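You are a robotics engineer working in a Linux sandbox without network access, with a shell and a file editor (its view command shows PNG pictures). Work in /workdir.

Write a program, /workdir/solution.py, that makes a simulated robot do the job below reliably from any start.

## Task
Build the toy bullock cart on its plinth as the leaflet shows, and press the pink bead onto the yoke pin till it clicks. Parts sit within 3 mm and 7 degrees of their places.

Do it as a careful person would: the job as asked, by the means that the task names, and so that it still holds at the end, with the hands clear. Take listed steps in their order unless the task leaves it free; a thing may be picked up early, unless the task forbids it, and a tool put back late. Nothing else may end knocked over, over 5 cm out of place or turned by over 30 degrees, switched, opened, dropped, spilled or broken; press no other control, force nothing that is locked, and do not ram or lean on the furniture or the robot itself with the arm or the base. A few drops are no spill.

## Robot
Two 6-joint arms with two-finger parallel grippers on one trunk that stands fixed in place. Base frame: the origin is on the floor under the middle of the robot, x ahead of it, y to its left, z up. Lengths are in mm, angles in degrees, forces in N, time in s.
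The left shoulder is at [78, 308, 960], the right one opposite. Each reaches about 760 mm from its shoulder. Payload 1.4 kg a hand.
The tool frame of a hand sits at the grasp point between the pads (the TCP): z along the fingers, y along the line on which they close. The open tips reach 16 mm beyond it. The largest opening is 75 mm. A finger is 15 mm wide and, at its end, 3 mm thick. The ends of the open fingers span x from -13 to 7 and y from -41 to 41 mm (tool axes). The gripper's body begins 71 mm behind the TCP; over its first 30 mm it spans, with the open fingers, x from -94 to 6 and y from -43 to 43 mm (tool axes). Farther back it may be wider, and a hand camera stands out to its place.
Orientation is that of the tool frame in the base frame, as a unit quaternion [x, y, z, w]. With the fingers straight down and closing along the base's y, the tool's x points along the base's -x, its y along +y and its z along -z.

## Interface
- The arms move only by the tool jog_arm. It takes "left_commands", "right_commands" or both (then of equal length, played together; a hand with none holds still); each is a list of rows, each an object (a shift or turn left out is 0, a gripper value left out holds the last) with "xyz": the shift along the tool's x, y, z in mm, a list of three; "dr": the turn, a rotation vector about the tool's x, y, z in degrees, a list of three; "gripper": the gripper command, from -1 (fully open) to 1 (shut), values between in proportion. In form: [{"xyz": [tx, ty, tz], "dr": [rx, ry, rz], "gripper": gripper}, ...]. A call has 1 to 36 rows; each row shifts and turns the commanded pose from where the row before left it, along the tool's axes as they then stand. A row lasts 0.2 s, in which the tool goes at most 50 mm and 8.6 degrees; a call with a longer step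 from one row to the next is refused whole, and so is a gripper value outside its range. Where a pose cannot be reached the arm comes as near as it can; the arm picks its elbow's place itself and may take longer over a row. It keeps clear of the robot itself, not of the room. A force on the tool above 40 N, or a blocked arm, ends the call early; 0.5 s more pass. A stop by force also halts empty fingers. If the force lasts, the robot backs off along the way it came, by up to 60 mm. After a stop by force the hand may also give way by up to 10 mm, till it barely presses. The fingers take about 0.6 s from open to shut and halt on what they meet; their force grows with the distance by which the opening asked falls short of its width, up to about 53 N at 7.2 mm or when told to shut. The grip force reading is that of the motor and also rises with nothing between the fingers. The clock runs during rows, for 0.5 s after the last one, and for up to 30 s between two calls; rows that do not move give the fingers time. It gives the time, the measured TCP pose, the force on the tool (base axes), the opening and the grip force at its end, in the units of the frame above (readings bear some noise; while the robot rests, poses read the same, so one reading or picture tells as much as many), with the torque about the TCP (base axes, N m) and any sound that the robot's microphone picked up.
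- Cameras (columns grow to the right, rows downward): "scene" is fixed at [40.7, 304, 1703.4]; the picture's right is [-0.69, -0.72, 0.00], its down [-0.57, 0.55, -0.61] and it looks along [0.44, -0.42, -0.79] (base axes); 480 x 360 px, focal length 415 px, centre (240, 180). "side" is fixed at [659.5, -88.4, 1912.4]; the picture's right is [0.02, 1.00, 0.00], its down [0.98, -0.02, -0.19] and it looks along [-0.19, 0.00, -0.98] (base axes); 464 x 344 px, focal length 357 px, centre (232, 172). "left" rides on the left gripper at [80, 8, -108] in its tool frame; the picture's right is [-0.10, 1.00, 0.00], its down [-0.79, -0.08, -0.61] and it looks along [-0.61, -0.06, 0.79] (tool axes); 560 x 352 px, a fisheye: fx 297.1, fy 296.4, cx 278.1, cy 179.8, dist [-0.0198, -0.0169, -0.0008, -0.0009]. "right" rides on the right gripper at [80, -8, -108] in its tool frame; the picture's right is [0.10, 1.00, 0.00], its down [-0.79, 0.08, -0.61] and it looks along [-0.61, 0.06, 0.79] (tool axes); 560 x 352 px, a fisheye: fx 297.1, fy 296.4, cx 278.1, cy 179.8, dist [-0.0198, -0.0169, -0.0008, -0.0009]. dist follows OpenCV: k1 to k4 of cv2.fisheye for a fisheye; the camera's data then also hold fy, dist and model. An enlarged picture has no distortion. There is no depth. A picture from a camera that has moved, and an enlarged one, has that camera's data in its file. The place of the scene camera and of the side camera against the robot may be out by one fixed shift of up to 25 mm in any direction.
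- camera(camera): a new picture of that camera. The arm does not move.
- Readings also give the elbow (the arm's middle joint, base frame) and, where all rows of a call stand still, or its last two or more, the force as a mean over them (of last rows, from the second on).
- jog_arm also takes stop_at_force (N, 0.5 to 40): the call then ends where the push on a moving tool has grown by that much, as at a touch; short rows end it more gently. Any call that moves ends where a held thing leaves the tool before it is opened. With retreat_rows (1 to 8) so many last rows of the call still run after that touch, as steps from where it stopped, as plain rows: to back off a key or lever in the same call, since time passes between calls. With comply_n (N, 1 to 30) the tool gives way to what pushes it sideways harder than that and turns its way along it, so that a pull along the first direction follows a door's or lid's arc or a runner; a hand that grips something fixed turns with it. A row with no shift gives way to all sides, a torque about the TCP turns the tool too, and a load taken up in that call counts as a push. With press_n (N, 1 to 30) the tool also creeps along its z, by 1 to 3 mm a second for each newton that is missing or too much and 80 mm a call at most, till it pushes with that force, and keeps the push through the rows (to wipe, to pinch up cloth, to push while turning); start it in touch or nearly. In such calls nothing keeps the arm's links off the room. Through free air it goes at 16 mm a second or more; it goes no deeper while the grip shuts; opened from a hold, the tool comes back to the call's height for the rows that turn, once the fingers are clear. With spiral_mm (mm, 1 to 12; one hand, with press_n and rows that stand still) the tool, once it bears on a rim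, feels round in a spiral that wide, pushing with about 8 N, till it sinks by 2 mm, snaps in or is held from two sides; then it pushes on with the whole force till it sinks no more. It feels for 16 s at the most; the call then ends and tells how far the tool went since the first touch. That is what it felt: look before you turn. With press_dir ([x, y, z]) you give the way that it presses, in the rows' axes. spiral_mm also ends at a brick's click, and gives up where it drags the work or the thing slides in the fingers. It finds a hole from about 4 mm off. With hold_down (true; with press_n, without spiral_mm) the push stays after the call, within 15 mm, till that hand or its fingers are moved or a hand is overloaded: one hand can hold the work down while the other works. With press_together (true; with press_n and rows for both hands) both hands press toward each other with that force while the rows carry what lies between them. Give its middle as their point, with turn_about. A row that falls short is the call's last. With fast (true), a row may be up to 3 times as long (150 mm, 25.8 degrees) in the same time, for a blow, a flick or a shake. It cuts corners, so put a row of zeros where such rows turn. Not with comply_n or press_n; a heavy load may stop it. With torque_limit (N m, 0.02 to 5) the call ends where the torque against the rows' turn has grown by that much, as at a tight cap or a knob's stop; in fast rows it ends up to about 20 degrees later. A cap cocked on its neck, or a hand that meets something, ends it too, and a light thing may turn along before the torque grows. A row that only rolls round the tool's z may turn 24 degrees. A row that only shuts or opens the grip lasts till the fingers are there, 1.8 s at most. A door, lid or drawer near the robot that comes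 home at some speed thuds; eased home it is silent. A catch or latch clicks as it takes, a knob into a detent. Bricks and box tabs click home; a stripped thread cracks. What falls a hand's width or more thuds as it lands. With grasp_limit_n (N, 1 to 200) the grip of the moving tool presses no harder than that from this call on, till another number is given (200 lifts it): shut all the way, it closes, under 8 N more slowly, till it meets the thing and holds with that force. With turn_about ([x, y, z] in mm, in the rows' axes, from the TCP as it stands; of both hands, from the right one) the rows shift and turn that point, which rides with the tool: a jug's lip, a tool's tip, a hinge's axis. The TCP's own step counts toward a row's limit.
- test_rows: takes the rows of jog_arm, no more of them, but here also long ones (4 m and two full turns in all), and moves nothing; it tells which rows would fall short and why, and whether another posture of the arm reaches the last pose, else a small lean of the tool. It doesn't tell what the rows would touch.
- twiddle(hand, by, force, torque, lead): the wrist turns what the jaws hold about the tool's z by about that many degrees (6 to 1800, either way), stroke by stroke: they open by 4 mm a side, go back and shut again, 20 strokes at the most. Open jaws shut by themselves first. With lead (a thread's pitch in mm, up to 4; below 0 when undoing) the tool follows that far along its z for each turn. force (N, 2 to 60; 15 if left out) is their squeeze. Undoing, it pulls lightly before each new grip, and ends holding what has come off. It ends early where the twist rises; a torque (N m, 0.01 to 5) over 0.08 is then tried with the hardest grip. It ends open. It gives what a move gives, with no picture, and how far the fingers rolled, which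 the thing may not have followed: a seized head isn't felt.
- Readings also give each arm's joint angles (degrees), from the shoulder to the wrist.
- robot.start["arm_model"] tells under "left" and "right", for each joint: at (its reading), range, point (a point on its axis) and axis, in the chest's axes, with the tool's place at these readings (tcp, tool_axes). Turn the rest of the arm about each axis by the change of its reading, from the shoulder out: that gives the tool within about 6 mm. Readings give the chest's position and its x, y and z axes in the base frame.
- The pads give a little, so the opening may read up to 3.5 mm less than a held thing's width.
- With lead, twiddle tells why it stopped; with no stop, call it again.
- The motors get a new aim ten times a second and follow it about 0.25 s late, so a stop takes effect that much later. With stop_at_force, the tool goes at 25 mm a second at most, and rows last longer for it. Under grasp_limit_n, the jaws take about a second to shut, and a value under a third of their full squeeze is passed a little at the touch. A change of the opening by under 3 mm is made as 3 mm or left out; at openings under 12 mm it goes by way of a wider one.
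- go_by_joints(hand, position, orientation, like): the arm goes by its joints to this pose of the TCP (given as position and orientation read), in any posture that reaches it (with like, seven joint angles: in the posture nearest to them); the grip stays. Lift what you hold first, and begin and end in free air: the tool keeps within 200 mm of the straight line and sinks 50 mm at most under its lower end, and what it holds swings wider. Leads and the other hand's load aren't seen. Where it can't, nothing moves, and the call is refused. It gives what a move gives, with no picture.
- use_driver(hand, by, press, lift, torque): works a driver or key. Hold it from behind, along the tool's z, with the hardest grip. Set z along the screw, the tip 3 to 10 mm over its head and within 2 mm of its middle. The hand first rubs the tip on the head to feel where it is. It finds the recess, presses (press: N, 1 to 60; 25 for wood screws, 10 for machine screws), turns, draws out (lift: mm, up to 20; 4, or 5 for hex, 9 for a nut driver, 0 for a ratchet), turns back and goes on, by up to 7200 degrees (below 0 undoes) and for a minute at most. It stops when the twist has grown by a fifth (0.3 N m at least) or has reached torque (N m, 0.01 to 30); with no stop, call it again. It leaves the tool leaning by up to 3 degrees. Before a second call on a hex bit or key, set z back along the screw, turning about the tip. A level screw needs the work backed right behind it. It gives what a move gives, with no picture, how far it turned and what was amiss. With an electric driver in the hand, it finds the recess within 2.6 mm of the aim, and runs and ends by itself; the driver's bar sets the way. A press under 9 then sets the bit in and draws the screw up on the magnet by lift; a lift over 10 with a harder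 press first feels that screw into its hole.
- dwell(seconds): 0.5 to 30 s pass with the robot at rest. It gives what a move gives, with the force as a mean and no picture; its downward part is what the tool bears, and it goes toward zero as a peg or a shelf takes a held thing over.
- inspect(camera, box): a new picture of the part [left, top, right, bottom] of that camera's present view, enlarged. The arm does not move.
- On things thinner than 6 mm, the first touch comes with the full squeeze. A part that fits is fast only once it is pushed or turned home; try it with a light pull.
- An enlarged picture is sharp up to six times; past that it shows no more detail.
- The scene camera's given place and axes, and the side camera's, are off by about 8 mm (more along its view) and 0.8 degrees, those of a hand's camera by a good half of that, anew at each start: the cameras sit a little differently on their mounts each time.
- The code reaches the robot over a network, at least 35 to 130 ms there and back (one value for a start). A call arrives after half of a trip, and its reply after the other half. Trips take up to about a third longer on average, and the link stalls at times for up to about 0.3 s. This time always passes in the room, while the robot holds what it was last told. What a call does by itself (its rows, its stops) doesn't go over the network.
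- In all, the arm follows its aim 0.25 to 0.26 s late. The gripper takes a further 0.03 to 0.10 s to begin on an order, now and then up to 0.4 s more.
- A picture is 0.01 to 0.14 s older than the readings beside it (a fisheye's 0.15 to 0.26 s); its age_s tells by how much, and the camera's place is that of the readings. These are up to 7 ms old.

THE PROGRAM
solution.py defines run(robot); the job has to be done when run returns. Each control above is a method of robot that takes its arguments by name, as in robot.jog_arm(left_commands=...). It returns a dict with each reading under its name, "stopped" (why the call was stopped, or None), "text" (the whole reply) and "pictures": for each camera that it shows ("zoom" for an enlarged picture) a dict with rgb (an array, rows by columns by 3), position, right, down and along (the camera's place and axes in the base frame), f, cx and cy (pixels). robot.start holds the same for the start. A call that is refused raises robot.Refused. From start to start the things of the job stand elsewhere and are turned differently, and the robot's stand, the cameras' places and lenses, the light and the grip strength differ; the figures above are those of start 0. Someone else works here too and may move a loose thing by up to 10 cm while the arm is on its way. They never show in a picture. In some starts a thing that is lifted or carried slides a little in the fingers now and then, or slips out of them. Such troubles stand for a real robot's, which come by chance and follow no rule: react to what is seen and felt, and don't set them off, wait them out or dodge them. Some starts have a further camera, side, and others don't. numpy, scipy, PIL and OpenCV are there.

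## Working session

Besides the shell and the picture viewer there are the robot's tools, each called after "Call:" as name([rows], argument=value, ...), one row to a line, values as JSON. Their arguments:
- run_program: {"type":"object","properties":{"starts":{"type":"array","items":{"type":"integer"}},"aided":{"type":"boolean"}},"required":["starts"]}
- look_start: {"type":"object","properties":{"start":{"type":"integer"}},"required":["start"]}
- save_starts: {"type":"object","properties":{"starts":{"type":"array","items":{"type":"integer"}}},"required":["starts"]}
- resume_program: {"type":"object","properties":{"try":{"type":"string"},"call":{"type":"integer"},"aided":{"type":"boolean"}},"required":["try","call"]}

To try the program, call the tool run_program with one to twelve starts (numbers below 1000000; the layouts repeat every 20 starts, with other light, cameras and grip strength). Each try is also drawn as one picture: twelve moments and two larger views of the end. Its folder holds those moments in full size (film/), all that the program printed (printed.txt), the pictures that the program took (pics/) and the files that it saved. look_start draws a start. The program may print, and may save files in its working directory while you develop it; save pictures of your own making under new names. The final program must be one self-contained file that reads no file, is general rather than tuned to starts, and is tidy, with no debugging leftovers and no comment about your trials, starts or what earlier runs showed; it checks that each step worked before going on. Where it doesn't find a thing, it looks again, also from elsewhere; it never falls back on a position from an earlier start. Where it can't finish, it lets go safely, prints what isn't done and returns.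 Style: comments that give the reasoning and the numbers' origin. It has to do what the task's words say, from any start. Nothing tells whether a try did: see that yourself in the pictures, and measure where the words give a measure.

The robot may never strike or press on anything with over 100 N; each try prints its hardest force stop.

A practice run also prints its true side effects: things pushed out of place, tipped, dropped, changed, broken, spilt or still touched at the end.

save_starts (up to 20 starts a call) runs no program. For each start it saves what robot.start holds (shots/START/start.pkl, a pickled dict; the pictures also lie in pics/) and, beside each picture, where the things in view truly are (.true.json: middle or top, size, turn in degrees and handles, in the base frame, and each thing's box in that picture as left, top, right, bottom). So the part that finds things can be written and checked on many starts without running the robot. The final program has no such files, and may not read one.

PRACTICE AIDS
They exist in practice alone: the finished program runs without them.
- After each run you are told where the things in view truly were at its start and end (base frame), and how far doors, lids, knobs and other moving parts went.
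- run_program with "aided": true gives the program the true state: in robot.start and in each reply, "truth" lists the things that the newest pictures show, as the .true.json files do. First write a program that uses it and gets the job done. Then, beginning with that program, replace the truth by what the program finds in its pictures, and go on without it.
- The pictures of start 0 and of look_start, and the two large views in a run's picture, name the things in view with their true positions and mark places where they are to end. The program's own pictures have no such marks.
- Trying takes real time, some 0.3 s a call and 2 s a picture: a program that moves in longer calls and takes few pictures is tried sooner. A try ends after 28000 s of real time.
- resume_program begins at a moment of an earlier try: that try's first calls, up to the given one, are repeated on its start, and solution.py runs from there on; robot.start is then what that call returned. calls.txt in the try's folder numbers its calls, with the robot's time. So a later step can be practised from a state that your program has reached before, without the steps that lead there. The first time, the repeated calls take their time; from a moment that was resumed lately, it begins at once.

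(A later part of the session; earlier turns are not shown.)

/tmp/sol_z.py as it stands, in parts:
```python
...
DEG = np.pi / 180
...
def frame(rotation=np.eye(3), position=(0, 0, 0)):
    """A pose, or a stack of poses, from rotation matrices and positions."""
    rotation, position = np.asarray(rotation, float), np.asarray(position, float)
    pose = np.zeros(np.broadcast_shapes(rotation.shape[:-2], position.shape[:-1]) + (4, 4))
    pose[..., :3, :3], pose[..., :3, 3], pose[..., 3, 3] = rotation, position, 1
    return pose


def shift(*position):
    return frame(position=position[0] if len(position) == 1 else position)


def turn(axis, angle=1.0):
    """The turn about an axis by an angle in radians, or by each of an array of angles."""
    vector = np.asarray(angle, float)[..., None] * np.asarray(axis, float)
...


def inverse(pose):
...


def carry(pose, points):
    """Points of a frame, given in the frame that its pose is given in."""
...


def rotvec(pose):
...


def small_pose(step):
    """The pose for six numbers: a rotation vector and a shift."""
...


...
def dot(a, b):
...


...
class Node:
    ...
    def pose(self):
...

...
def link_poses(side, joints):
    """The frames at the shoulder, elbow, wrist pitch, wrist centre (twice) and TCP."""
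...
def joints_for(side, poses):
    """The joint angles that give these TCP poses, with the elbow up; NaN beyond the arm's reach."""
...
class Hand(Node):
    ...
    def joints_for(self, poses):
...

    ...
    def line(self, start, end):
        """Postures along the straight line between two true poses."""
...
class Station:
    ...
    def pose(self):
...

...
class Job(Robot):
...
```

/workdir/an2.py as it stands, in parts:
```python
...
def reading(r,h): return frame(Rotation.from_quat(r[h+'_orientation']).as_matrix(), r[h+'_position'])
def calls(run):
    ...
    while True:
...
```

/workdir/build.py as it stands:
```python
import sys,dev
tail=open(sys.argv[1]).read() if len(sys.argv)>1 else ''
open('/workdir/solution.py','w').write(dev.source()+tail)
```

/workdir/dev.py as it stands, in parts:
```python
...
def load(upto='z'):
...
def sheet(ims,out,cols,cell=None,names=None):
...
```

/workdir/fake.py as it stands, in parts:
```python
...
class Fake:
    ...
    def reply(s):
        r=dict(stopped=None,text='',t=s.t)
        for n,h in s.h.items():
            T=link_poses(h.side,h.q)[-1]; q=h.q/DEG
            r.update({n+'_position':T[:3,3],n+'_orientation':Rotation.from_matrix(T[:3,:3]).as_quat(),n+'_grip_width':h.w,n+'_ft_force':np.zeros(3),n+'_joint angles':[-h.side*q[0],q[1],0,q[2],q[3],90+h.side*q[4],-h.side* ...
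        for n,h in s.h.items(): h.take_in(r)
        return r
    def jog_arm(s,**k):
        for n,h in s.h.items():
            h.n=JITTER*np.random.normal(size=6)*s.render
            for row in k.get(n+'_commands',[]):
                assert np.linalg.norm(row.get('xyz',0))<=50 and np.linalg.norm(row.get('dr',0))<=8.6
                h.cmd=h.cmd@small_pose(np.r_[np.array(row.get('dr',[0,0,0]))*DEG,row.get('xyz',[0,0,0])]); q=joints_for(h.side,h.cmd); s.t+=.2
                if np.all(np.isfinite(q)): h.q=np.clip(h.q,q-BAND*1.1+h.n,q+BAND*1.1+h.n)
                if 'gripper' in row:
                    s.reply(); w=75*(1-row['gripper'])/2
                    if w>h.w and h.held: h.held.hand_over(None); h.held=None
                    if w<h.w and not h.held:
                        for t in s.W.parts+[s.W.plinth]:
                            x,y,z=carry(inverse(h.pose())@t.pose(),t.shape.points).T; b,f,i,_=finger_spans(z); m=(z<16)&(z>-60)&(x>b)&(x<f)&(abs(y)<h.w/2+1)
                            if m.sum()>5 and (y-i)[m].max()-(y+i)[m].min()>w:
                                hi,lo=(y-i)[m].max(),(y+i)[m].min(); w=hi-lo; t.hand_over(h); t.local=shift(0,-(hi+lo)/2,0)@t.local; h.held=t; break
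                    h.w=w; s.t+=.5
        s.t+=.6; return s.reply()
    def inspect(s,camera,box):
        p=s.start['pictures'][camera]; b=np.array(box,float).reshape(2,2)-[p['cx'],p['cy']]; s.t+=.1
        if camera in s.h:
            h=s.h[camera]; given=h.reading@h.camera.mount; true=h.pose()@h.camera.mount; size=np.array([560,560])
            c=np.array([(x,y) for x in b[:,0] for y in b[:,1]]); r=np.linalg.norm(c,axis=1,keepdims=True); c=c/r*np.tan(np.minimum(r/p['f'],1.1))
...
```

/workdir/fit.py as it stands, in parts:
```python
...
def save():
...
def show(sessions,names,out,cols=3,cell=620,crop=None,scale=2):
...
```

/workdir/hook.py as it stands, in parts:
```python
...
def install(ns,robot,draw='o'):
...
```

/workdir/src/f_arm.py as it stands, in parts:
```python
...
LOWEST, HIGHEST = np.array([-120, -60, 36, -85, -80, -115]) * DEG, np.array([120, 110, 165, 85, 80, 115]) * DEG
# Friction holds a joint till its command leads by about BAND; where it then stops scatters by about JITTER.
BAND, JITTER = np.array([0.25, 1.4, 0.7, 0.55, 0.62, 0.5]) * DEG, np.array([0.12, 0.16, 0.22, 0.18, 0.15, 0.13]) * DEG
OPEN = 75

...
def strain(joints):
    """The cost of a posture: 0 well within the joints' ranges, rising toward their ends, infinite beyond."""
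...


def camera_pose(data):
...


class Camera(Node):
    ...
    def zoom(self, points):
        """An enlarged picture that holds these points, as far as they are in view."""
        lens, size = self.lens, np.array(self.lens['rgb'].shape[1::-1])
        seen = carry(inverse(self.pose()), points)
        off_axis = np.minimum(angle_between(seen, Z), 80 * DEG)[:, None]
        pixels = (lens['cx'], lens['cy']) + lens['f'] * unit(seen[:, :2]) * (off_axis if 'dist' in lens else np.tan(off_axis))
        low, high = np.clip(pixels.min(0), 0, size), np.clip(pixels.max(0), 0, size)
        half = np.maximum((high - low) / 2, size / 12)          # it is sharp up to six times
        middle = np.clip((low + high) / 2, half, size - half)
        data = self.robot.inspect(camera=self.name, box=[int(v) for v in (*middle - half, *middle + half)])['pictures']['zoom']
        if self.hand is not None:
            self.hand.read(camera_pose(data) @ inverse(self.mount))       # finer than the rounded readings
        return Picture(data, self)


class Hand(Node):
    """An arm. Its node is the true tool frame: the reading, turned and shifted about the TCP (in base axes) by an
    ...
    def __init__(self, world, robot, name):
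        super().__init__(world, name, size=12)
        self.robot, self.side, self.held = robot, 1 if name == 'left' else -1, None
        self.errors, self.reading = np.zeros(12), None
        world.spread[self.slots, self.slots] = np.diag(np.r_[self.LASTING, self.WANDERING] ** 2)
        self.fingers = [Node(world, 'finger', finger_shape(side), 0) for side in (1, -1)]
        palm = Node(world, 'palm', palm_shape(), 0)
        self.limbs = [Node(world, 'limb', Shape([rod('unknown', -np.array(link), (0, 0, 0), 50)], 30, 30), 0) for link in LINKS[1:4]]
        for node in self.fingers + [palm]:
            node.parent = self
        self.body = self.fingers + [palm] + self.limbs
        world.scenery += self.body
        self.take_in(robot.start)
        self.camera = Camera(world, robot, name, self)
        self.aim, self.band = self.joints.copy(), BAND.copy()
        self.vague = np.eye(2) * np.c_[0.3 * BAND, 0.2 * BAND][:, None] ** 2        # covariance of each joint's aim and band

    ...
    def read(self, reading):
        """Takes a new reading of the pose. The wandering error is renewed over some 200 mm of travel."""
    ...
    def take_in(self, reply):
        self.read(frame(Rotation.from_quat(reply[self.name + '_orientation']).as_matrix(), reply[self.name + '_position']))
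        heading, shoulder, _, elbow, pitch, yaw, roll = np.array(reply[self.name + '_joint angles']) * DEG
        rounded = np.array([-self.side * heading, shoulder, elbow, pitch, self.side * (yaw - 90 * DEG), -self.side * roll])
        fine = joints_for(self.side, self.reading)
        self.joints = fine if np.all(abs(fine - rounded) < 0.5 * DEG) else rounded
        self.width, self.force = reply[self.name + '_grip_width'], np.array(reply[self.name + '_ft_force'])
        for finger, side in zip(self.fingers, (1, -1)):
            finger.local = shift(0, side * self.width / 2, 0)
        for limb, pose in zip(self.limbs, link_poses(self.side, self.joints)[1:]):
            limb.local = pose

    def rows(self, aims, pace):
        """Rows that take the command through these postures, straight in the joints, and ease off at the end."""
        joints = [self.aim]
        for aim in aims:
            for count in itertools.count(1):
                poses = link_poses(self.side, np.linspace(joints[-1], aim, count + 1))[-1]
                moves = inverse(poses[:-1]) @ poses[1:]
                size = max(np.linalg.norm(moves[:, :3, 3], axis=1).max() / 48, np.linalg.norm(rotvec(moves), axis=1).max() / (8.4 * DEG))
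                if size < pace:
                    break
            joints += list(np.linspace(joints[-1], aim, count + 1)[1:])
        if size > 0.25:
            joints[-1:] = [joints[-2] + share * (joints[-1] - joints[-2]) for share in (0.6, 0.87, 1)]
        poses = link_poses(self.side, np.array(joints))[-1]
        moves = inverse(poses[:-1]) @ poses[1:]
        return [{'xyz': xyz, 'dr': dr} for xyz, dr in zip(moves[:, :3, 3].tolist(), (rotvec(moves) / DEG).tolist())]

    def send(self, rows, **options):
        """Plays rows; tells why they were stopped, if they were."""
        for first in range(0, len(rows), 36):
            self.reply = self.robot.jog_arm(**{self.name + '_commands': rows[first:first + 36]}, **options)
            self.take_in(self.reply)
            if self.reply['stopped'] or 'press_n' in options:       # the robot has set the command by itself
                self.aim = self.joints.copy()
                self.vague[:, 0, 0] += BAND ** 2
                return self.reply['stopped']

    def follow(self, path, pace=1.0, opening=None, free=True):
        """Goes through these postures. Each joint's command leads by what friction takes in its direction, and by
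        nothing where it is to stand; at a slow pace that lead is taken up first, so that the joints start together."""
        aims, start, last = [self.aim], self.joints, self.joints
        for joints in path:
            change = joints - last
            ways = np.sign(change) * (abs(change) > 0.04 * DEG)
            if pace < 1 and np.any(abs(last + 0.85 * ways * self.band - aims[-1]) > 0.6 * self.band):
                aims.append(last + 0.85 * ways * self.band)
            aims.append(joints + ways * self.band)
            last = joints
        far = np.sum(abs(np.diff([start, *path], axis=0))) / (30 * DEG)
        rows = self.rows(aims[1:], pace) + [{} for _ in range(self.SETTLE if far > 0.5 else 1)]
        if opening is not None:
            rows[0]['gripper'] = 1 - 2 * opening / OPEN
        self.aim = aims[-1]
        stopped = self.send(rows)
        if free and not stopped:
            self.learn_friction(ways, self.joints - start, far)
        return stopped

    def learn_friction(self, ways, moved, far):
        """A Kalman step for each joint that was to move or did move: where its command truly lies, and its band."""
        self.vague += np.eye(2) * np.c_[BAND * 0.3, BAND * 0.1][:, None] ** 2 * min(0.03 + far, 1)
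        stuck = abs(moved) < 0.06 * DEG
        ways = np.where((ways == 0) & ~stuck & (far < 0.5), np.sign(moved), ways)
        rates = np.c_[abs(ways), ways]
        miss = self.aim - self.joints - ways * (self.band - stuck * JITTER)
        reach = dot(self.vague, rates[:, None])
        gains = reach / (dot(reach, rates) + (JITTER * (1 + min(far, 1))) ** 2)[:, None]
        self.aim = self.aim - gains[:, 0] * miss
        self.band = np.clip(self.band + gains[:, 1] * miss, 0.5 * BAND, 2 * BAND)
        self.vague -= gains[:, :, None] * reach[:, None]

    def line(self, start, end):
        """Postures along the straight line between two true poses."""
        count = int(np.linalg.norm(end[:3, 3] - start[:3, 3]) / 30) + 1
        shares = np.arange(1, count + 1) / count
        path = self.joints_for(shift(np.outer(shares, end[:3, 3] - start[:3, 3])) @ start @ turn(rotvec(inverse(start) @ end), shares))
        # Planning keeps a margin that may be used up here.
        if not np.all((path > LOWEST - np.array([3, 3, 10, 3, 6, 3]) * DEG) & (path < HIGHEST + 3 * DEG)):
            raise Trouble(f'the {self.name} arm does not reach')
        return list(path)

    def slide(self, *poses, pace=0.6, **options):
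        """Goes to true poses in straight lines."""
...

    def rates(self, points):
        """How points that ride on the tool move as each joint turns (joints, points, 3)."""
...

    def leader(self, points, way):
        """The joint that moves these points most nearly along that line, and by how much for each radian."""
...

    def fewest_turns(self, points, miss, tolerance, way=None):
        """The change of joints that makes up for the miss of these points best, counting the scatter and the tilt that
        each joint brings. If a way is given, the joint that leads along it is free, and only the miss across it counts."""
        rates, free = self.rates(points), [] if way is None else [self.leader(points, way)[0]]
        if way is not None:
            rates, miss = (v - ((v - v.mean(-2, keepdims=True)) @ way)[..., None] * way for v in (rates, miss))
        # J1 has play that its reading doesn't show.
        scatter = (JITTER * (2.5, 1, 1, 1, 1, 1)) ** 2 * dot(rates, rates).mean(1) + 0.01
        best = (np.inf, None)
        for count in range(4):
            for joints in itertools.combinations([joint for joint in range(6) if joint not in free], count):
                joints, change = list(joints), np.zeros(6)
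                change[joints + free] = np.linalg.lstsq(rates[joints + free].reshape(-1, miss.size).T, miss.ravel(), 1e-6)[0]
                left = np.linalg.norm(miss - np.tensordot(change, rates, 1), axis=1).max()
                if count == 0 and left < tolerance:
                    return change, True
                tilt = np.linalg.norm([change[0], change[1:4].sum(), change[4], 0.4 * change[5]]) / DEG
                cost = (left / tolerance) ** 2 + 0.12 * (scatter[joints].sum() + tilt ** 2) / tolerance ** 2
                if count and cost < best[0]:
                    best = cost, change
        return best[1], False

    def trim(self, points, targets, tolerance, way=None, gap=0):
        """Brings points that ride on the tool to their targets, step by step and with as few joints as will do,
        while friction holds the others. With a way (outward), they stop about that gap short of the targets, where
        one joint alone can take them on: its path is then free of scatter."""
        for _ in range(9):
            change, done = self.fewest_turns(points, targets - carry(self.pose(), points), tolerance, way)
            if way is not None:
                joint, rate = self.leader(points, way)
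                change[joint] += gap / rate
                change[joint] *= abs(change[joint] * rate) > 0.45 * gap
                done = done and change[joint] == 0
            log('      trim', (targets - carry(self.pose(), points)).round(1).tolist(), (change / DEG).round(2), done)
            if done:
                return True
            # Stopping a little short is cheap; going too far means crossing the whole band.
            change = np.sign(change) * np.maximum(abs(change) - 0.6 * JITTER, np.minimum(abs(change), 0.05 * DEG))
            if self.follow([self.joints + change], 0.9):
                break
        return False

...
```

```bash
cd /workdir; cat > an3.py <<'E'
from an2 import *
for run in sys.argv[1:2]:
    it=calls(run); st=next(it)[2]; cmd={h:reading(st,h) for h in('left','right')}; D=[]
    def J(r,h,s):
        a=np.array(r[h+'_joint angles']); return np.array([-s*a[0],a[1],a[3],a[4],s*(a[5]-90),-s*a[6]])
    last={h:J(st,h,s) for h,s in(('left',1),('right',-1))}; lc=dict(last)
    for n,(name,k,r) in enumerate(it):
        if name!='jog_arm': continue
        for h,s in(('left',1),('right',-1)):
            rows=k.get(h+'_commands')
            if not rows: continue
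            for row in rows: cmd[h]=cmd[h]@small_pose(np.r_[np.array(row.get('dr',[0,0,0]))*DEG,row.get('xyz',[0,0,0])])
            q=J(r,h,s); c=joints_for(s,cmd[h])/DEG; ik=joints_for(s,reading(r,h))/DEG
            if n<int(sys.argv[2]): print(n+1,h[0],len(rows),'dcmd',(c-lc[h]),'dq',(q-last[h]),'cmd-q',(c-q),'ik-q',ik-q)
            e=inverse(link_poses(s,q*DEG)[-1])@reading(r,h); D.append(np.r_[ik-q,e[:3,3],rotvec(e)/DEG])
            last[h]=q; lc[h]=c
    print(np.mean(D,0),np.std(D,0)); print(r['text'][:900]); print(r[h+'_joint angles'],r[h+'_position'],r[h+'_orientation'],r[h+'_elbow'])
E
python3 an3.py 019_start1 30
```

```text
1 r 21 dcmd [ 86.75  20.1   -8.39 -55.34  -1.81  17.33] dq [ 86.6  18.6  -7.4 -54.4  -1.3  17.2] cmd-q [ 0.15  1.5  -0.99 -0.94 -0.51  0.13] ik-q [ 0.03  0.02 -0.09  0.02 -0.08 -0.03]
2 r 5 dcmd [-0.52  1.18  3.98 -3.88  1.29 -1.09] dq [-0.3  1.7  2.  -3.6  0.2 -0.7] cmd-q [-0.07  0.98  0.99 -1.23  0.58 -0.26] ik-q [ 0.06 -0.09  0.14 -0.17 -0.05  0.05]
3 r 3 dcmd [ 0.15  0.6  -0.84 -0.1  -0.58  0.94] dq [ 0.1  0.4  0.  -0.5 -0.1  0.3] cmd-q [-0.02  1.18  0.15 -0.82  0.1   0.37] ik-q [-0.02  0.05 -0.05  0.05  0.07  0.05]
4 r 3 dcmd [ 0.02 -1.35  0.18  1.29  0.02 -0.88] dq [ 0.   0.   0.   0.1  0.  -0.2] cmd-q [-0.   -0.17  0.33  0.36  0.12 -0.3 ] ik-q [ 0.05 -0.04  0.02 -0.1  -0.01  0.01]
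5 r 3 dcmd [-0.02  1.46 -0.13  0.13 -0.26  0.31] dq [ 0.   0.2  0.  -0.1  0.   0. ] cmd-q [-0.03  1.09  0.21  0.6  -0.14  0.01] ik-q [-0.03  0.03 -0.01  0.08  0.16 -0.1 ]
6 r 4 dcmd [-0.01  0.51 -0.02 -0.67  0.58  0.  ] dq [0.  0.5 0.  0.  0.  0. ] cmd-q [-0.04  1.1   0.18 -0.07  0.44  0.01] ik-q [ 0.06 -0.05 -0.01  0.09 -0.08  0.05]
7 r 8 dcmd [-14.57 -13.52   0.58  25.79   0.7    2.68] dq [-14.  -10.8   0.3  25.    0.4   2.5] cmd-q [-0.6  -1.62  0.46  0.72  0.73  0.2 ] ik-q [-0.05 -0.03  0.05 -0.09  0.06 -0.05]
8 r 3 dcmd [-0.05 -0.39  3.29 -5.3  -0.77  0.09] dq [-0.2 -0.4  2.6 -3.2 -0.2  0. ] cmd-q [-0.45 -1.61  1.15 -1.38  0.16  0.28] ik-q [ 0.08 -0.01  0.09 -0.07 -0.01  0.06]
9 r 3 dcmd [ 0.34  2.81 -0.79  0.2   0.24 -1.74] dq [ 0.1  0.1  0.  -0.6  0.1 -0.8] cmd-q [-0.21  1.1   0.36 -0.58  0.3  -0.66] ik-q [ 0.06  0.07 -0.05  0.03 -0.12  0.09]
10 r 3 dcmd [ 0.01  0.68  0.11  1.59 -0.02 -0.76] dq [ 0.   0.8  0.1  0.   0.  -0.8] cmd-q [-0.2   0.99  0.38  1.01  0.28 -0.62] ik-q [-0.03 -0.12  0.09 -0.07 -0.02  0.04]
11 r 3 dcmd [-0.04 -1.22  0.06 -0.03 -0.09  0.77] dq [0.  0.  0.  0.1 0.  0. ] cmd-q [-0.24 -0.24  0.43  0.87  0.18  0.15] ik-q [-0.08 -0.02 -0.04  0.08  0.04  0.01]
12 r 2 dcmd [-0.05 -0.38 -0.01  0.12  0.05  0.25] dq [-0.1  0.  -0.1  0.5  0.   0. ] cmd-q [-0.19 -0.62  0.53  0.5   0.24  0.4 ] ik-q [ 0.04  0.01  0.02  0.09 -0.01 -0.03]
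13 r 3 dcmd [ 0.02  0.03 -0.04 -1.39 -0.04  0.18] dq [0.  0.  0.1 0.  0.  0. ] cmd-q [-0.17 -0.6   0.39 -0.9   0.2   0.58] ik-q [-0.04  0.02 -0.12  0.1   0.   -0.  ]
14 r 2 dcmd [-0.04  0.01 -0.04 -0.12  0.01  0.65] dq [0.  0.  0.  0.  0.  0.5] cmd-q [-0.21 -0.58  0.35 -1.02  0.21  0.74] ik-q [-0.07  0.02 -0.1   0.07  0.   -0.  ]
15 r 3 dcmd [-0.02 -0.01  0.02 -0.12 -0.    0.24] dq [-0.1  0.   0.  -0.5  0.   0.4] cmd-q [-0.13 -0.59  0.37 -0.64  0.21  0.58] ik-q [-0.   -0.07  0.07 -0.13  0.09 -0.1 ]
16 r 3 dcmd [-0.03  0.52  0.02  1.35 -0.07 -0.  ] dq [0. 0. 0. 0. 0. 0.] cmd-q [-0.17 -0.07  0.39  0.72  0.14  0.58] ik-q [ 0.05  0.02 -0.02  0.02 -0.04 -0.03]
17 r 2 dcmd [ 0.05 -0.27  0.02  0.09  0.03  0.11] dq [0. 0. 0. 0. 0. 0.] cmd-q [-0.12 -0.33  0.41  0.81  0.17  0.68] ik-q [ 0.04 -0.01  0.01  0.02 -0.04 -0.04]
18 r 4 dcmd [ 0.    1.35  0.05 -0.86  0.   -0.59] dq [0.1 0.1 0.  0.  0.  0. ] cmd-q [-0.22  0.92  0.46 -0.05  0.17  0.09] ik-q [-0.03 -0.06 -0.    0.08 -0.   -0.15]
19 r 9 dcmd [ 6.6   3.64 -9.27 14.34  2.64 44.73] dq [ 6.1  3.4 -8.  13.7  2.1 44.5] cmd-q [ 0.28  1.16 -0.81  0.59  0.71  0.32] ik-q [ 0.01  0.04  0.02 -0.03 -0.02  0.03]
20 r 5 dcmd [ 0.08  0.87  3.79 -5.42  0.05 -0.87] dq [ 0.   1.1  2.4 -4.1  0.1 -0.1] cmd-q [ 0.37  0.93  0.58 -0.73  0.65 -0.45] ik-q [ 0.03 -0.    0.06 -0.08  0.04 -0.06]
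21 r 3 dcmd [-0.31  0.88 -0.35 -0.36  1.14  0.49] dq [ 0.   0.7  0.  -0.5  1.   0.1] cmd-q [ 0.06  1.11  0.23 -0.59  0.79 -0.06] ik-q [-0.04 -0.12  0.15 -0.16 -0.08  0.03]
22 r 3 dcmd [ 0.    0.14 -0.08  1.24  0.32 -0.58] dq [ 0.   0.1  0.   0.   0.1 -0.2] cmd-q [ 0.06  1.15  0.15  0.65  1.01 -0.44] ik-q [ 0.02 -0.06  0.04 -0.01 -0.02 -0.04]
23 r 3 dcmd [ 0.05 -0.88  0.04  0.11 -0.02  0.27] dq [ 0.  -0.1  0.   0.3  0.   0. ] cmd-q [ 0.11  0.37  0.2   0.46  0.99 -0.16] ik-q [ 0.04 -0.    0.06 -0.02 -0.02  0.11]
24 r 3 dcmd [ 0.02 -0.04  0.02 -1.26  0.04 -0.28] dq [ 0.   0.1  0.   0.   0.2 -0.1] cmd-q [ 0.14  0.23  0.22 -0.8   0.83 -0.34] ik-q [ 0.04 -0.14  0.11 -0.11 -0.1   0.1 ]
25 r 3 dcmd [ 0.01  0.98  0.04 -0.06  0.06  0.22] dq [ 0.   0.1  0.  -0.4  0.3  0. ] cmd-q [ 0.15  1.11  0.26 -0.46  0.59 -0.12] ik-q [-0.01  0.01 -0.02  0.09 -0.02  0.  ]
26 r 3 dcmd [-0.06 -0.8  -0.    1.29 -0.55 -0.04] dq [-0.1  0.   0.   0.4  0.   0. ] cmd-q [ 0.19  0.31  0.26  0.43  0.05 -0.16] ik-q [ 0.03 -0.01 -0.03  0.06 -0.07 -0.06]
27 r 3 dcmd [-0.06 -0.02 -0.01 -1.11  0.32  0.25] dq [-0.1  0.   0.   0.   0.   0. ] cmd-q [ 0.23  0.29  0.25 -0.68  0.37  0.09] ik-q [-0.01 -0.06  0.08 -0.08  0.03  0.05]
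28 r 3 dcmd [-0.06 -0.04 -0.01 -0.11  0.52 -0.21] dq [0.1 0.  0.  0.  0.  0. ] cmd-q [ 0.07  0.24  0.24 -0.79  0.89 -0.12] ik-q [-0.04 -0.06  0.05 -0.05  0.03 -0.  ]
29 r 2 dcmd [ 0.02 -0.   -0.03 -0.03 -0.03 -0.05] dq [0.1 0.  0.  0.  0.  0. ] cmd-q [-0.01  0.24  0.21 -0.82  0.87 -0.17] ik-q [-0.04 -0.04  0.03 -0.06  0.02 -0.02]
30 r 5 dcmd [ 0.07  1.58 -0.02  0.64 -0.42 -0.03] dq [-0.2  0.6  0.1  0.   0.1 -0.1] cmd-q [ 0.26  1.22  0.09 -0.18  0.35 -0.1 ] ik-q [-0.    0.02 -0.03 -0.08 -0.02  0.03]
[ 0.   -0.01  0.01 -0.   -0.01 -0.01  0.03 -0.05  0.    0.01  0.   -0.01] [0.04 0.06 0.09 0.09 0.06 0.06 0.28 0.3  0.22 0.06 0.07 0.06]
t: 142.4
left_position: [271.9, 445.5, 968.8]
left_orientation: [-0.004, 1.0, 0.002, -0.006]
left_ft_force: [-0.5, 0.1, -0.8]
left_moment: [0.0, 0.01, -0.01]
left_grip_width: 74.9
left_finger_force: 0.0
left_joint angles: [-29.4, 5.3, 0.0, 101.6, 73.5, 90.5, -28.9]
left_elbow: [98.8, 322.1, 1222.9]
right_position: [340.1, 55.1, 907.5]
right_orientation: [-0.586, 0.786, 0.052, 0.19]
right_ft_force: [0.2, -1.2, 1.5]
right_moment: [-0.03, -0.01, 0.07]
right_grip_width: 74.9
right_finger_force: 0.1
right_joint angles: [53.9, 29.3, 0.0, 84.8, 43.2, 90.7, -19.7]
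right_elbow: [148.0, -179.2, 1190.1]
right joints allow a turn about the tool's z of: [140.0, -100.0]
chest position: [-0.1, -0.1, 960.2]
chest axes: [[1.0, 0.0, 0.0], [0.0, 1.0, 0.0], [0.0, 0.0, 1.0]]
[53.9, 29.3, 0.0, 84.8, 43.2, 90.7, -19.7] [340.1, 55.1, 907.5] [-0.586, 0.786, 0.052, 0.19] [148.0, -179.2, 1190.1]
```

```bash
cd /workdir; python3 - <<'E'
p='src/f_arm.py'; s=open(p).read()
s=s.replace('''        self.read(frame(Rotation.from_quat(reply[self.name + '_orientation']).as_matrix(), reply[self.name + '_position']))
        heading,''','''        """Takes the pose from the joints' readings; the reading of the pose itself has more noise."""
        heading,''')
s=s.replace('''        rounded = np.array([-self.side * heading, shoulder, elbow, pitch, self.side * (yaw - 90 * DEG), -self.side * roll])
        fine = joints_for(self.side, self.reading)
        self.joints = fine if np.all(abs(fine - rounded) < 0.5 * DEG) else rounded
''','''        self.joints = np.array([-self.side * heading, shoulder, elbow, pitch, self.side * (yaw - 90 * DEG), -self.side * roll])
        self.read(link_poses(self.side, self.joints)[-1])
''')
s=s.replace('''        if self.hand is not None:
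            self.hand.read(camera_pose(data) @ inverse(self.mount))       # finer than the rounded readings
''','')
s=s.replace('''        if size > 0.25:
            joints[-1:] = [joints[-2] + share * (joints[-1] - joints[-2]) for share in (0.6, 0.87, 1)]
''','').replace(", straight in the joints, and ease off at the end.",", straight in the joints.")
open(p,'w').write(s)
E
cat > x2.py <<'E'


def run(robot):
    import sys,os; sys.path.insert(0,'/workdir'); import hook
    robot=hook.Rec(robot); hook.install(globals(),robot)
    job=Job(robot); w=job.world; s=int(os.getcwd().split('start')[-1]); rng=np.random.default_rng(s)
    hand=job.hands[s%2]; out=[]
    q0=np.array([-35*hand.side,28,90,38,8,20])*DEG
    hand.follow([q0],free=False)
    for mode,js,n in ((0,[3,4,5],70),(1,[3,4,5],70),(0,[0,1],40),(1,[0,1],40)):
        for k in range(n):
            q=hand.joints.copy(); A=np.zeros(6)
            A[js]=(np.where(rng.random(6)<0.5+0.15*(q0-q)/DEG,1,-1)*(BAND*1.2+rng.uniform(0,1.5,6)*DEG*np.array([.5,.8,1,1,1,1])))[js]
            aims=[q,q+A]+([q] if mode else [])
            hand.send(hand.rows(aims,1)+[{}]); hand.aim=aims[-1]
            out.append(np.r_[mode,A/DEG,(hand.joints-q)/DEG])
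    np.save('R.npy',out)
E
python3 build.py x2.py
```

```text
(no output)
```

Call:
run_program(starts=[4,5])

```text
start 4: the program ran to its end; ended at 295 s after 221 calls; force stops 0; side effects: none; picture: runs/020_start4/film.png
truly, at the start (base frame, mm): cart plinth middle [588.0, -34.0, 777.0], turned -94.0 degrees; brass linchpin middle [421.0, 424.0, 746.0], turned 171.0 degrees; cart side rail middle [542.0, -274.0, 768.0], turned -91.0 degrees; cart wheel middle [497.0, 206.0, 785.0], turned -90.0 degrees; cart wheel middle [497.0, 331.0, 785.0], turned -90.0 degrees; brass linchpin middle [377.0, 110.0, 746.0], turned 78.0 degrees; cart side rail middle [587.0, -275.0, 768.0], turned -91.0 degrees; red cart stake middle [437.0, -280.0, 777.0], turned 89.0 degrees; wooden bullock middle [631.0, -539.0, 753.0], turned -7.0 degrees; yellow cart stake middle [438.0, -230.0, 777.0], turned 89.0 degrees; red cart stake middle [436.0, -330.0, 777.0], turned 89.0 degrees; red cart stake middle [488.0, -231.0, 777.0], turned 89.0 degrees; cart bed middle [612.0, 268.0, 782.0], turned -90.0 degrees; yellow cart stake middle [486.0, -331.0, 777.0], turned 89.0 degrees; red cart stake middle [487.0, -281.0, 777.0], turned 89.0 degrees; toy milk churn middle [455.0, -385.0, 775.0], turned 89.0 degrees
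truly, at the end (base frame, mm): cart plinth middle [588.0, -34.0, 777.0], turned -94.0 degrees; brass linchpin middle [421.0, 424.0, 746.0], turned 171.0 degrees; cart side rail middle [542.0, -274.0, 768.0], turned -91.0 degrees; cart wheel middle [497.0, 206.0, 785.0], turned -90.0 degrees; cart wheel middle [497.0, 331.0, 785.0], turned -90.0 degrees; brass linchpin middle [377.0, 110.0, 746.0], turned 78.0 degrees; cart side rail middle [587.0, -275.0, 768.0], turned -91.0 degrees; red cart stake middle [437.0, -280.0, 777.0], turned 89.0 degrees; wooden bullock middle [631.0, -539.0, 753.0], turned -7.0 degrees; yellow cart stake middle [438.0, -230.0, 777.0], turned 89.0 degrees; red cart stake middle [436.0, -330.0, 777.0], turned 89.0 degrees; red cart stake middle [488.0, -231.0, 777.0], turned 89.0 degrees; cart bed middle [612.0, 268.0, 782.0], turned -90.0 degrees; yellow cart stake middle [486.0, -331.0, 777.0], turned 89.0 degrees; red cart stake middle [487.0, -281.0, 777.0], turned 89.0 degrees; toy milk churn middle [455.0, -385.0, 775.0], turned 89.0 degrees

start 5: the program ran to its end; ended at 289 s after 221 calls; force stops 0; side effects: none; picture: runs/020_start5/film.png
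truly, at the start (base frame, mm): cart plinth middle [569.0, -23.0, 777.0], turned -173.0 degrees; brass linchpin middle [529.0, 416.0, 755.0], turned -170.0 degrees; cart side rail middle [567.0, -242.0, 768.0], turned -77.0 degrees; cart wheel middle [555.0, 195.0, 785.0], turned -89.0 degrees; cart wheel middle [553.0, 320.0, 785.0], turned -89.0 degrees; brass linchpin middle [445.0, 373.0, 755.0], turned 97.0 degrees; cart side rail middle [610.0, -232.0, 768.0], turned -77.0 degrees; red cart stake middle [466.0, -273.0, 777.0], turned 103.0 degrees; wooden bullock middle [639.0, -353.0, 798.0], turned 37.0 degrees; yellow cart stake middle [455.0, -224.0, 777.0], turned 103.0 degrees; red cart stake middle [477.0, -322.0, 777.0], turned 103.0 degrees; red cart stake middle [504.0, -213.0, 777.0], turned 103.0 degrees; cart bed middle [669.0, 259.0, 782.0], turned -89.0 degrees; yellow cart stake middle [526.0, -311.0, 777.0], turned 103.0 degrees; red cart stake middle [515.0, -262.0, 777.0], turned 103.0 degrees; toy milk churn middle [604.0, -495.0, 768.0], turned -3.0 degrees
truly, at the end (base frame, mm): cart plinth middle [569.0, -23.0, 777.0], turned -173.0 degrees; brass linchpin middle [529.0, 416.0, 755.0], turned -170.0 degrees; cart side rail middle [567.0, -242.0, 768.0], turned -77.0 degrees; cart wheel middle [555.0, 195.0, 785.0], turned -89.0 degrees; cart wheel middle [553.0, 320.0, 785.0], turned -89.0 degrees; brass linchpin middle [445.0, 373.0, 755.0], turned 97.0 degrees; cart side rail middle [610.0, -232.0, 768.0], turned -77.0 degrees; red cart stake middle [466.0, -273.0, 777.0], turned 103.0 degrees; wooden bullock middle [639.0, -353.0, 798.0], turned 37.0 degrees; yellow cart stake middle [455.0, -224.0, 777.0], turned 103.0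 degrees; red cart stake middle [477.0, -322.0, 777.0], turned 103.0 degrees; red cart stake middle [504.0, -213.0, 777.0], turned 103.0 degrees; cart bed middle [669.0, 259.0, 782.0], turned -89.0 degrees; yellow cart stake middle [526.0, -311.0, 777.0], turned 103.0 degrees; red cart stake middle [515.0, -262.0, 777.0], turned 103.0 degrees; toy milk churn middle [604.0, -495.0, 768.0], turned -3.0 degrees
```

```bash
cd /workdir; cat > /tmp/p.py <<'E'
import sys; sys.path.insert(0,'/workdir')
import numpy as np,cv2,dev
ims=[]
for run in sys.argv[1:]:
  R=np.load('/workdir/runs/%s/R.npy'%run)
  for j in (0,1,3,4,5):
    im=np.full((380,380,3),255,np.uint8); P=lambda x,y:(int(190+x*65),int(190-y*90))
    for g in np.arange(-3,3.1,.5): cv2.line(im,P(g,-3),P(g,3),(220,)*3 if g else (90,)*3); cv2.line(im,P(-3,g),P(3,g),(220,)*3 if g else (90,)*3)
    for r in R:
        if r[1+j]: cv2.circle(im,P(r[1+j],r[7+j]),2,(255,0,0) if r[0] else (0,0,255),-1)
    cv2.putText(im,'J%d'%(j+1),(10,20),0,.6,(0,0,0)); ims.append(im)
dev.sheet(ims,'out',5)
E
python3 /tmp/p.py 020_start4 020_start5
```

```text
(no output)
```

View /workdir/v/out.png

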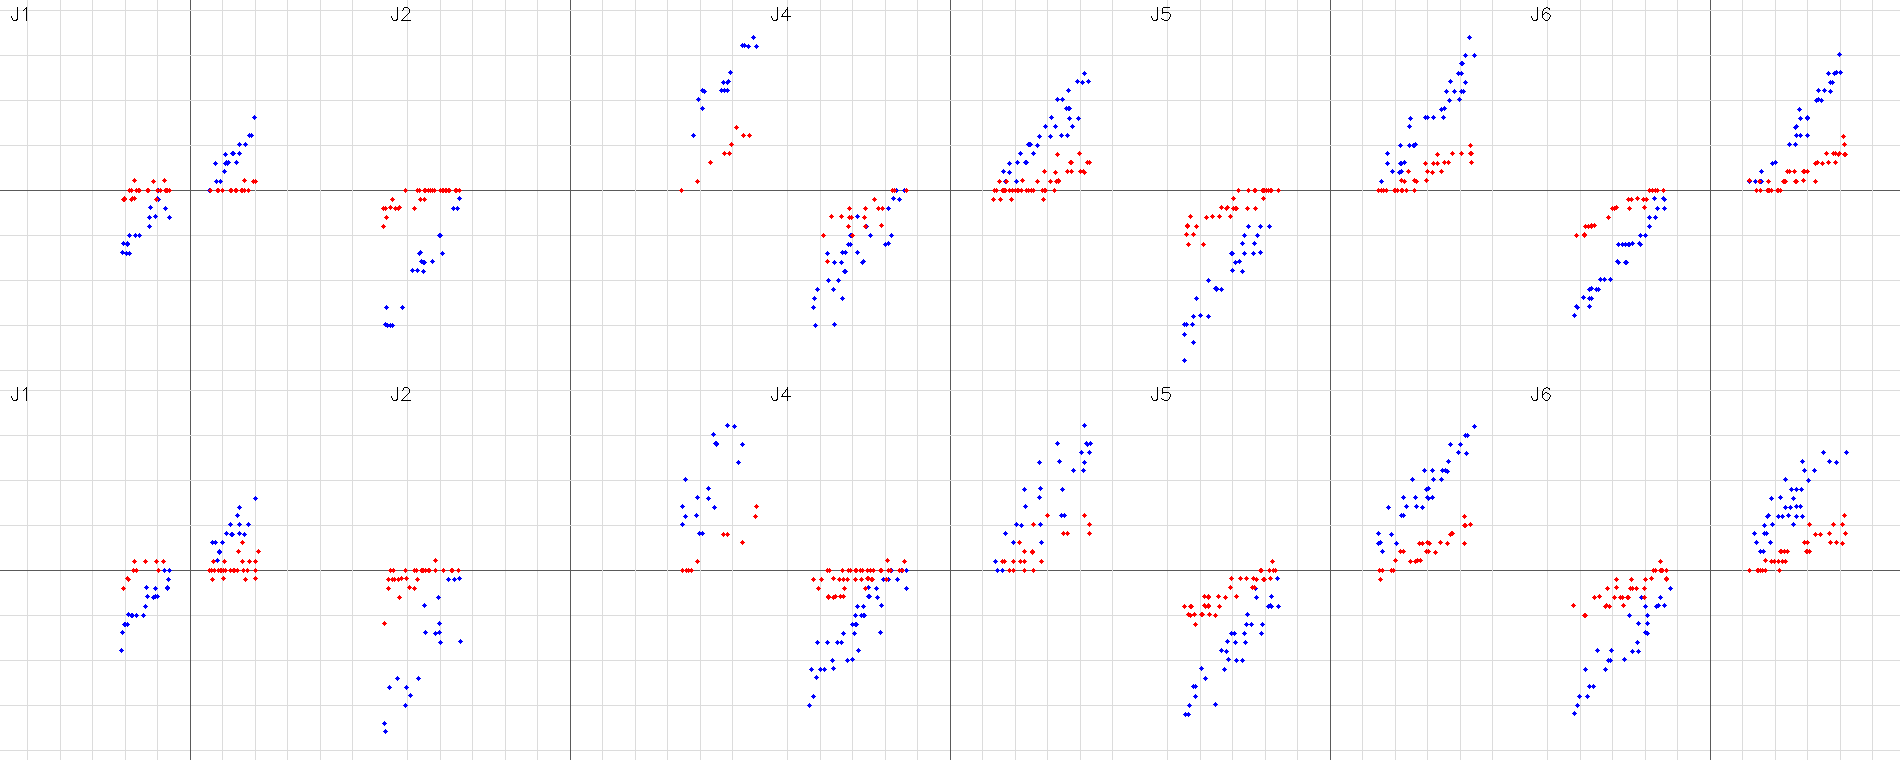

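```bash
cd /workdir
python3 - <<'E'
p='src/f_arm.py'; s=open(p).read()
s=s.replace('''# Friction holds a joint till its command leads by about BAND; where it then stops scatters by about JITTER.
BAND, JITTER = np.array([0.25, 1.4, 0.7, 0.55, 0.62, 0.5]) * DEG, np.array([0.12, 0.16, 0.22, 0.18, 0.15, 0.13]) * DEG
''','''# Friction holds a joint till its command leads by about this much (measured with small steps in free air).
BAND = np.array([0.28, 1.3, 0.8, 0.7, 0.57, 0.52]) * DEG
TICK = 0.1 * DEG        # joints are read in such steps
''')
s=s.replace('''self.aim, self.band = self.joints.copy(), BAND.copy()
        self.vague = np.eye(2) * np.c_[0.3 * BAND, 0.2 * BAND][:, None] ** 2        # covariance of each joint's aim and band''','''self.aim, self.band, self.aim_known = self.joints.copy(), BAND.copy(), np.zeros(6, bool)''')
s=s.replace('''                self.aim = self.joints.copy()
                self.vague[:, 0, 0] += BAND ** 2
''','''                self.aim, self.aim_known = self.joints.copy(), np.zeros(6, bool)
''')
a=s.index('    def follow(self'); b=s.index('    def line(self')
s=s[:a]+'''    def follow(self, path, pace=1.0, opening=None, free=True):
        """Goes through these postures. Each joint's command leads by what friction takes in its direction, and by
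        nothing where it is to stand; at a slow pace that lead is taken up first, so that the joints start together."""
        aims, last, far = [self.aim], self.joints, np.sum(abs(np.diff([self.joints, *path], axis=0))) > 15 * DEG
        for joints in path:
            change = joints - last
            ways = np.sign(change) * (abs(change) > TICK)
            if pace < 1 and np.any(abs(last + 0.9 * ways * self.band - aims[-1]) > 0.6 * self.band):
                aims.append(last + 0.9 * ways * self.band)
            aims.append(joints + ways * self.band)
            last = joints
        rows = self.rows(aims[1:], pace) + [{} for _ in range(self.SETTLE if far else 1)]
        if opening is not None:
            rows[0]['gripper'] = 1 - 2 * opening / OPEN
        self.aim = aims[-1]
        stopped = self.send(rows)
        if free and not stopped:
            self.learn_friction(ways * (abs(change) > 3 * TICK), last - self.joints, 0.25)
        return stopped

    def learn_friction(self, ways, miss, gain):
        """A joint that falls short has its command elsewhere than reckoned, or a wider band."""
        self.aim = self.aim - abs(ways) * np.where(self.aim_known, gain, 0.8) * miss
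        self.band = np.clip(self.band + 0.3 * gain * self.aim_known * ways * miss, 0.7 * BAND, 1.6 * BAND)
        self.aim_known |= ways != 0

    def nudge(self, change):
        """Turns some joints a little while friction holds the rest. From rest a joint jumps by half a degree at least,
        so smaller turns are made by a pulse of one row: the drive passes on 0.6 of that, and the joint makes 0.7 of
        what lies beyond its band."""
        start, ways, small = self.joints, np.sign(change), abs(change) < 0.65 * DEG
        change = np.where(small, change, change - 0.15 * DEG * ways)        # going too far would cost more
        lead = np.where(small, (change / 0.7 + ways * self.band) / 0.6, change + ways * self.band)
        aims = [start + lead, start + ~small * lead, start + ~small * change]
        if np.any(abs(self.aim - start) > 0.5 * self.band):
            aims.insert(0, start)
        rows = self.rows(aims, 1)
        self.aim = aims[-1]
        self.send(rows)
        miss = start + change - self.joints + 0.5 * TICK * ways * (self.joints == start)
        self.learn_friction(ways, miss / np.where(small, 0.7, 1), np.where(small, 0.45, 0.25))

'''+s[b:]
s=s.replace('''        # J1 has play that its reading doesn't show.
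        scatter = (JITTER * (2.5, 1, 1, 1, 1, 1)) ** 2 * dot(rates, rates).mean(1) + 0.01
''','''        scatter = (TICK * np.array([3, 1.5, 1.5, 1, 1, 1])) ** 2 * dot(rates, rates).mean(1) + 0.02      # J1 also has play
''')
s=s.replace('''            # Stopping a little short is cheap; going too far means crossing the whole band.
            change = np.sign(change) * np.maximum(abs(change) - 0.6 * JITTER, np.minimum(abs(change), 0.05 * DEG))
            if self.follow([self.joints + change], 0.9):
                break
''','''            self.nudge(change * (abs(change) > 0.3 * TICK))
''')
open(p,'w').write(s)
p='/workdir/fake.py'; s=open(p).read()
s=s.replace("h.n=JITTER*np.random.normal(size=6)*s.render","h.n=TICK*np.random.normal(size=6)*s.render; hist=[]")
s=s.replace("if np.all(np.isfinite(q)): h.q=np.clip(h.q,q-BAND*1.1+h.n,q+BAND*1.1+h.n)","if np.all(np.isfinite(q)): hist.append(q)\n                if 'gripper' in row and len(hist): h.q=np.clip(h.q,q-BAND+h.n,q+BAND+h.n)")
s=s.replace("                    h.w=w; s.t+=.5\n","""                    h.w=w; s.t+=.5
            if hist:
                H=np.array([getattr(h,'c0',hist[0])]+hist+hist[-1:]*2); h.c0=hist[-1]
                for a,b,c in zip(H,H[1:],H[2:]):
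                    q=.2*a+.6*b+.2*c; h.q=h.q+np.where((b-a)*(c-b)<-1e-5,.7,1)*(np.clip(h.q,q-BAND+h.n,q+BAND+h.n)-h.q)
""")
s=s.replace("q=h.q/DEG\n","q=(h.q/DEG).round(1)\n")
open(p,'w').write(s)
E
cat > x2.py <<'E'


def run(robot):
    import sys,os; sys.path.insert(0,'/workdir'); import hook
    robot=hook.Rec(robot); hook.install(globals(),robot)
    job=Job(robot); w=job.world; s=int(os.getcwd().split('start')[-1]); rng=np.random.default_rng(s)
    hand=job.hands[s%2]; out=[]
    for k in range(14):
        p=np.array([rng.uniform(330,480),rng.uniform(-80,80),rng.uniform(900,930)]); az=np.arctan2(p[1]-300*hand.side,p[0]-60)
        T=shift(p)@turn(Z,az)@turn(Y,(180-rng.uniform(10,45))*DEG)@turn(Z,rng.uniform(-1,1))
        q=hand.joints_for(shift(30*Z)@T)
        if not np.isfinite(strain(q)): continue
        hand.follow([q]); e0=hand.pose()[:3,3]-T[:3,3]-30*Z
        hand.slide(shift(12*Z)@T); e1=hand.pose()[:3,3]-T[:3,3]-12*Z
        pts=carry(inverse(T),p+np.array([[0,0,-40.]] if k%2 else [[44,0,-4],[-44,0,-4]])); tg=carry(T,pts)+rng.normal(size=3)*1.5
        n=robot.n; ok=hand.trim(pts,tg,0.45,Z,4); n=robot.n-n
        j,r=hand.leader(pts,Z); d=(carry(hand.pose(),pts)-tg).mean(0)[2]
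        hand.follow([hand.joints-np.eye(6)[j]*(d+3)/r],0.2)
        m=carry(hand.pose(),pts)-tg; rr=hand.rates(pts)[j]; m2=m-rr*m.mean(0)[2]/r
        out.append(' '.join(map(str,('RES',e0.round(1),e1.round(1),ok,n,j,'depth %.1f'%m.mean(0)[2],'miss',np.linalg.norm(m2[:,:2],axis=1).round(2),'tilt',(rotvec(hand.pose()@inverse(T))/DEG).round(1)))))
    print('\n'.join(out),(hand.band/DEG).round(2))
E
python3 fake.py x2.py 1 | grep -v trim | tail -5; python3 build.py x2.py
```

```text
RES [-0.4 -0.5 -1.8] [ 0.  -0.4  0.1] True 2 1 depth -1.8 miss [0.35] tilt [-0.5  0.9 -0.1]
RES [ 0.9 -0.4  1.9] [-0.  -1.5 -1.1] True 2 1 depth -4.2 miss [0.15 0.07] tilt [-1.8  1.2 -0.1]
RES [ 0.   0.4 -0.6] [-0.7 -0.8 -1.6] True 5 1 depth -3.2 miss [0.22] tilt [-0.8  0.7 -0.1]
RES [1.3 0.3 0.9] [-0.5 -0.4 -0.4] True 2 1 depth -2.0 miss [0.28 0.26] tilt [-1.8  1.2 -0.1]
RES [-0.3 -0.  -0.5] [ 0.3  0.7 -0. ] True 2 1 depth -3.1 miss [0.32] tilt [-1.6  0.9 -0.2] [0.28 1.31 0.79 0.63 0.55 0.52]
```

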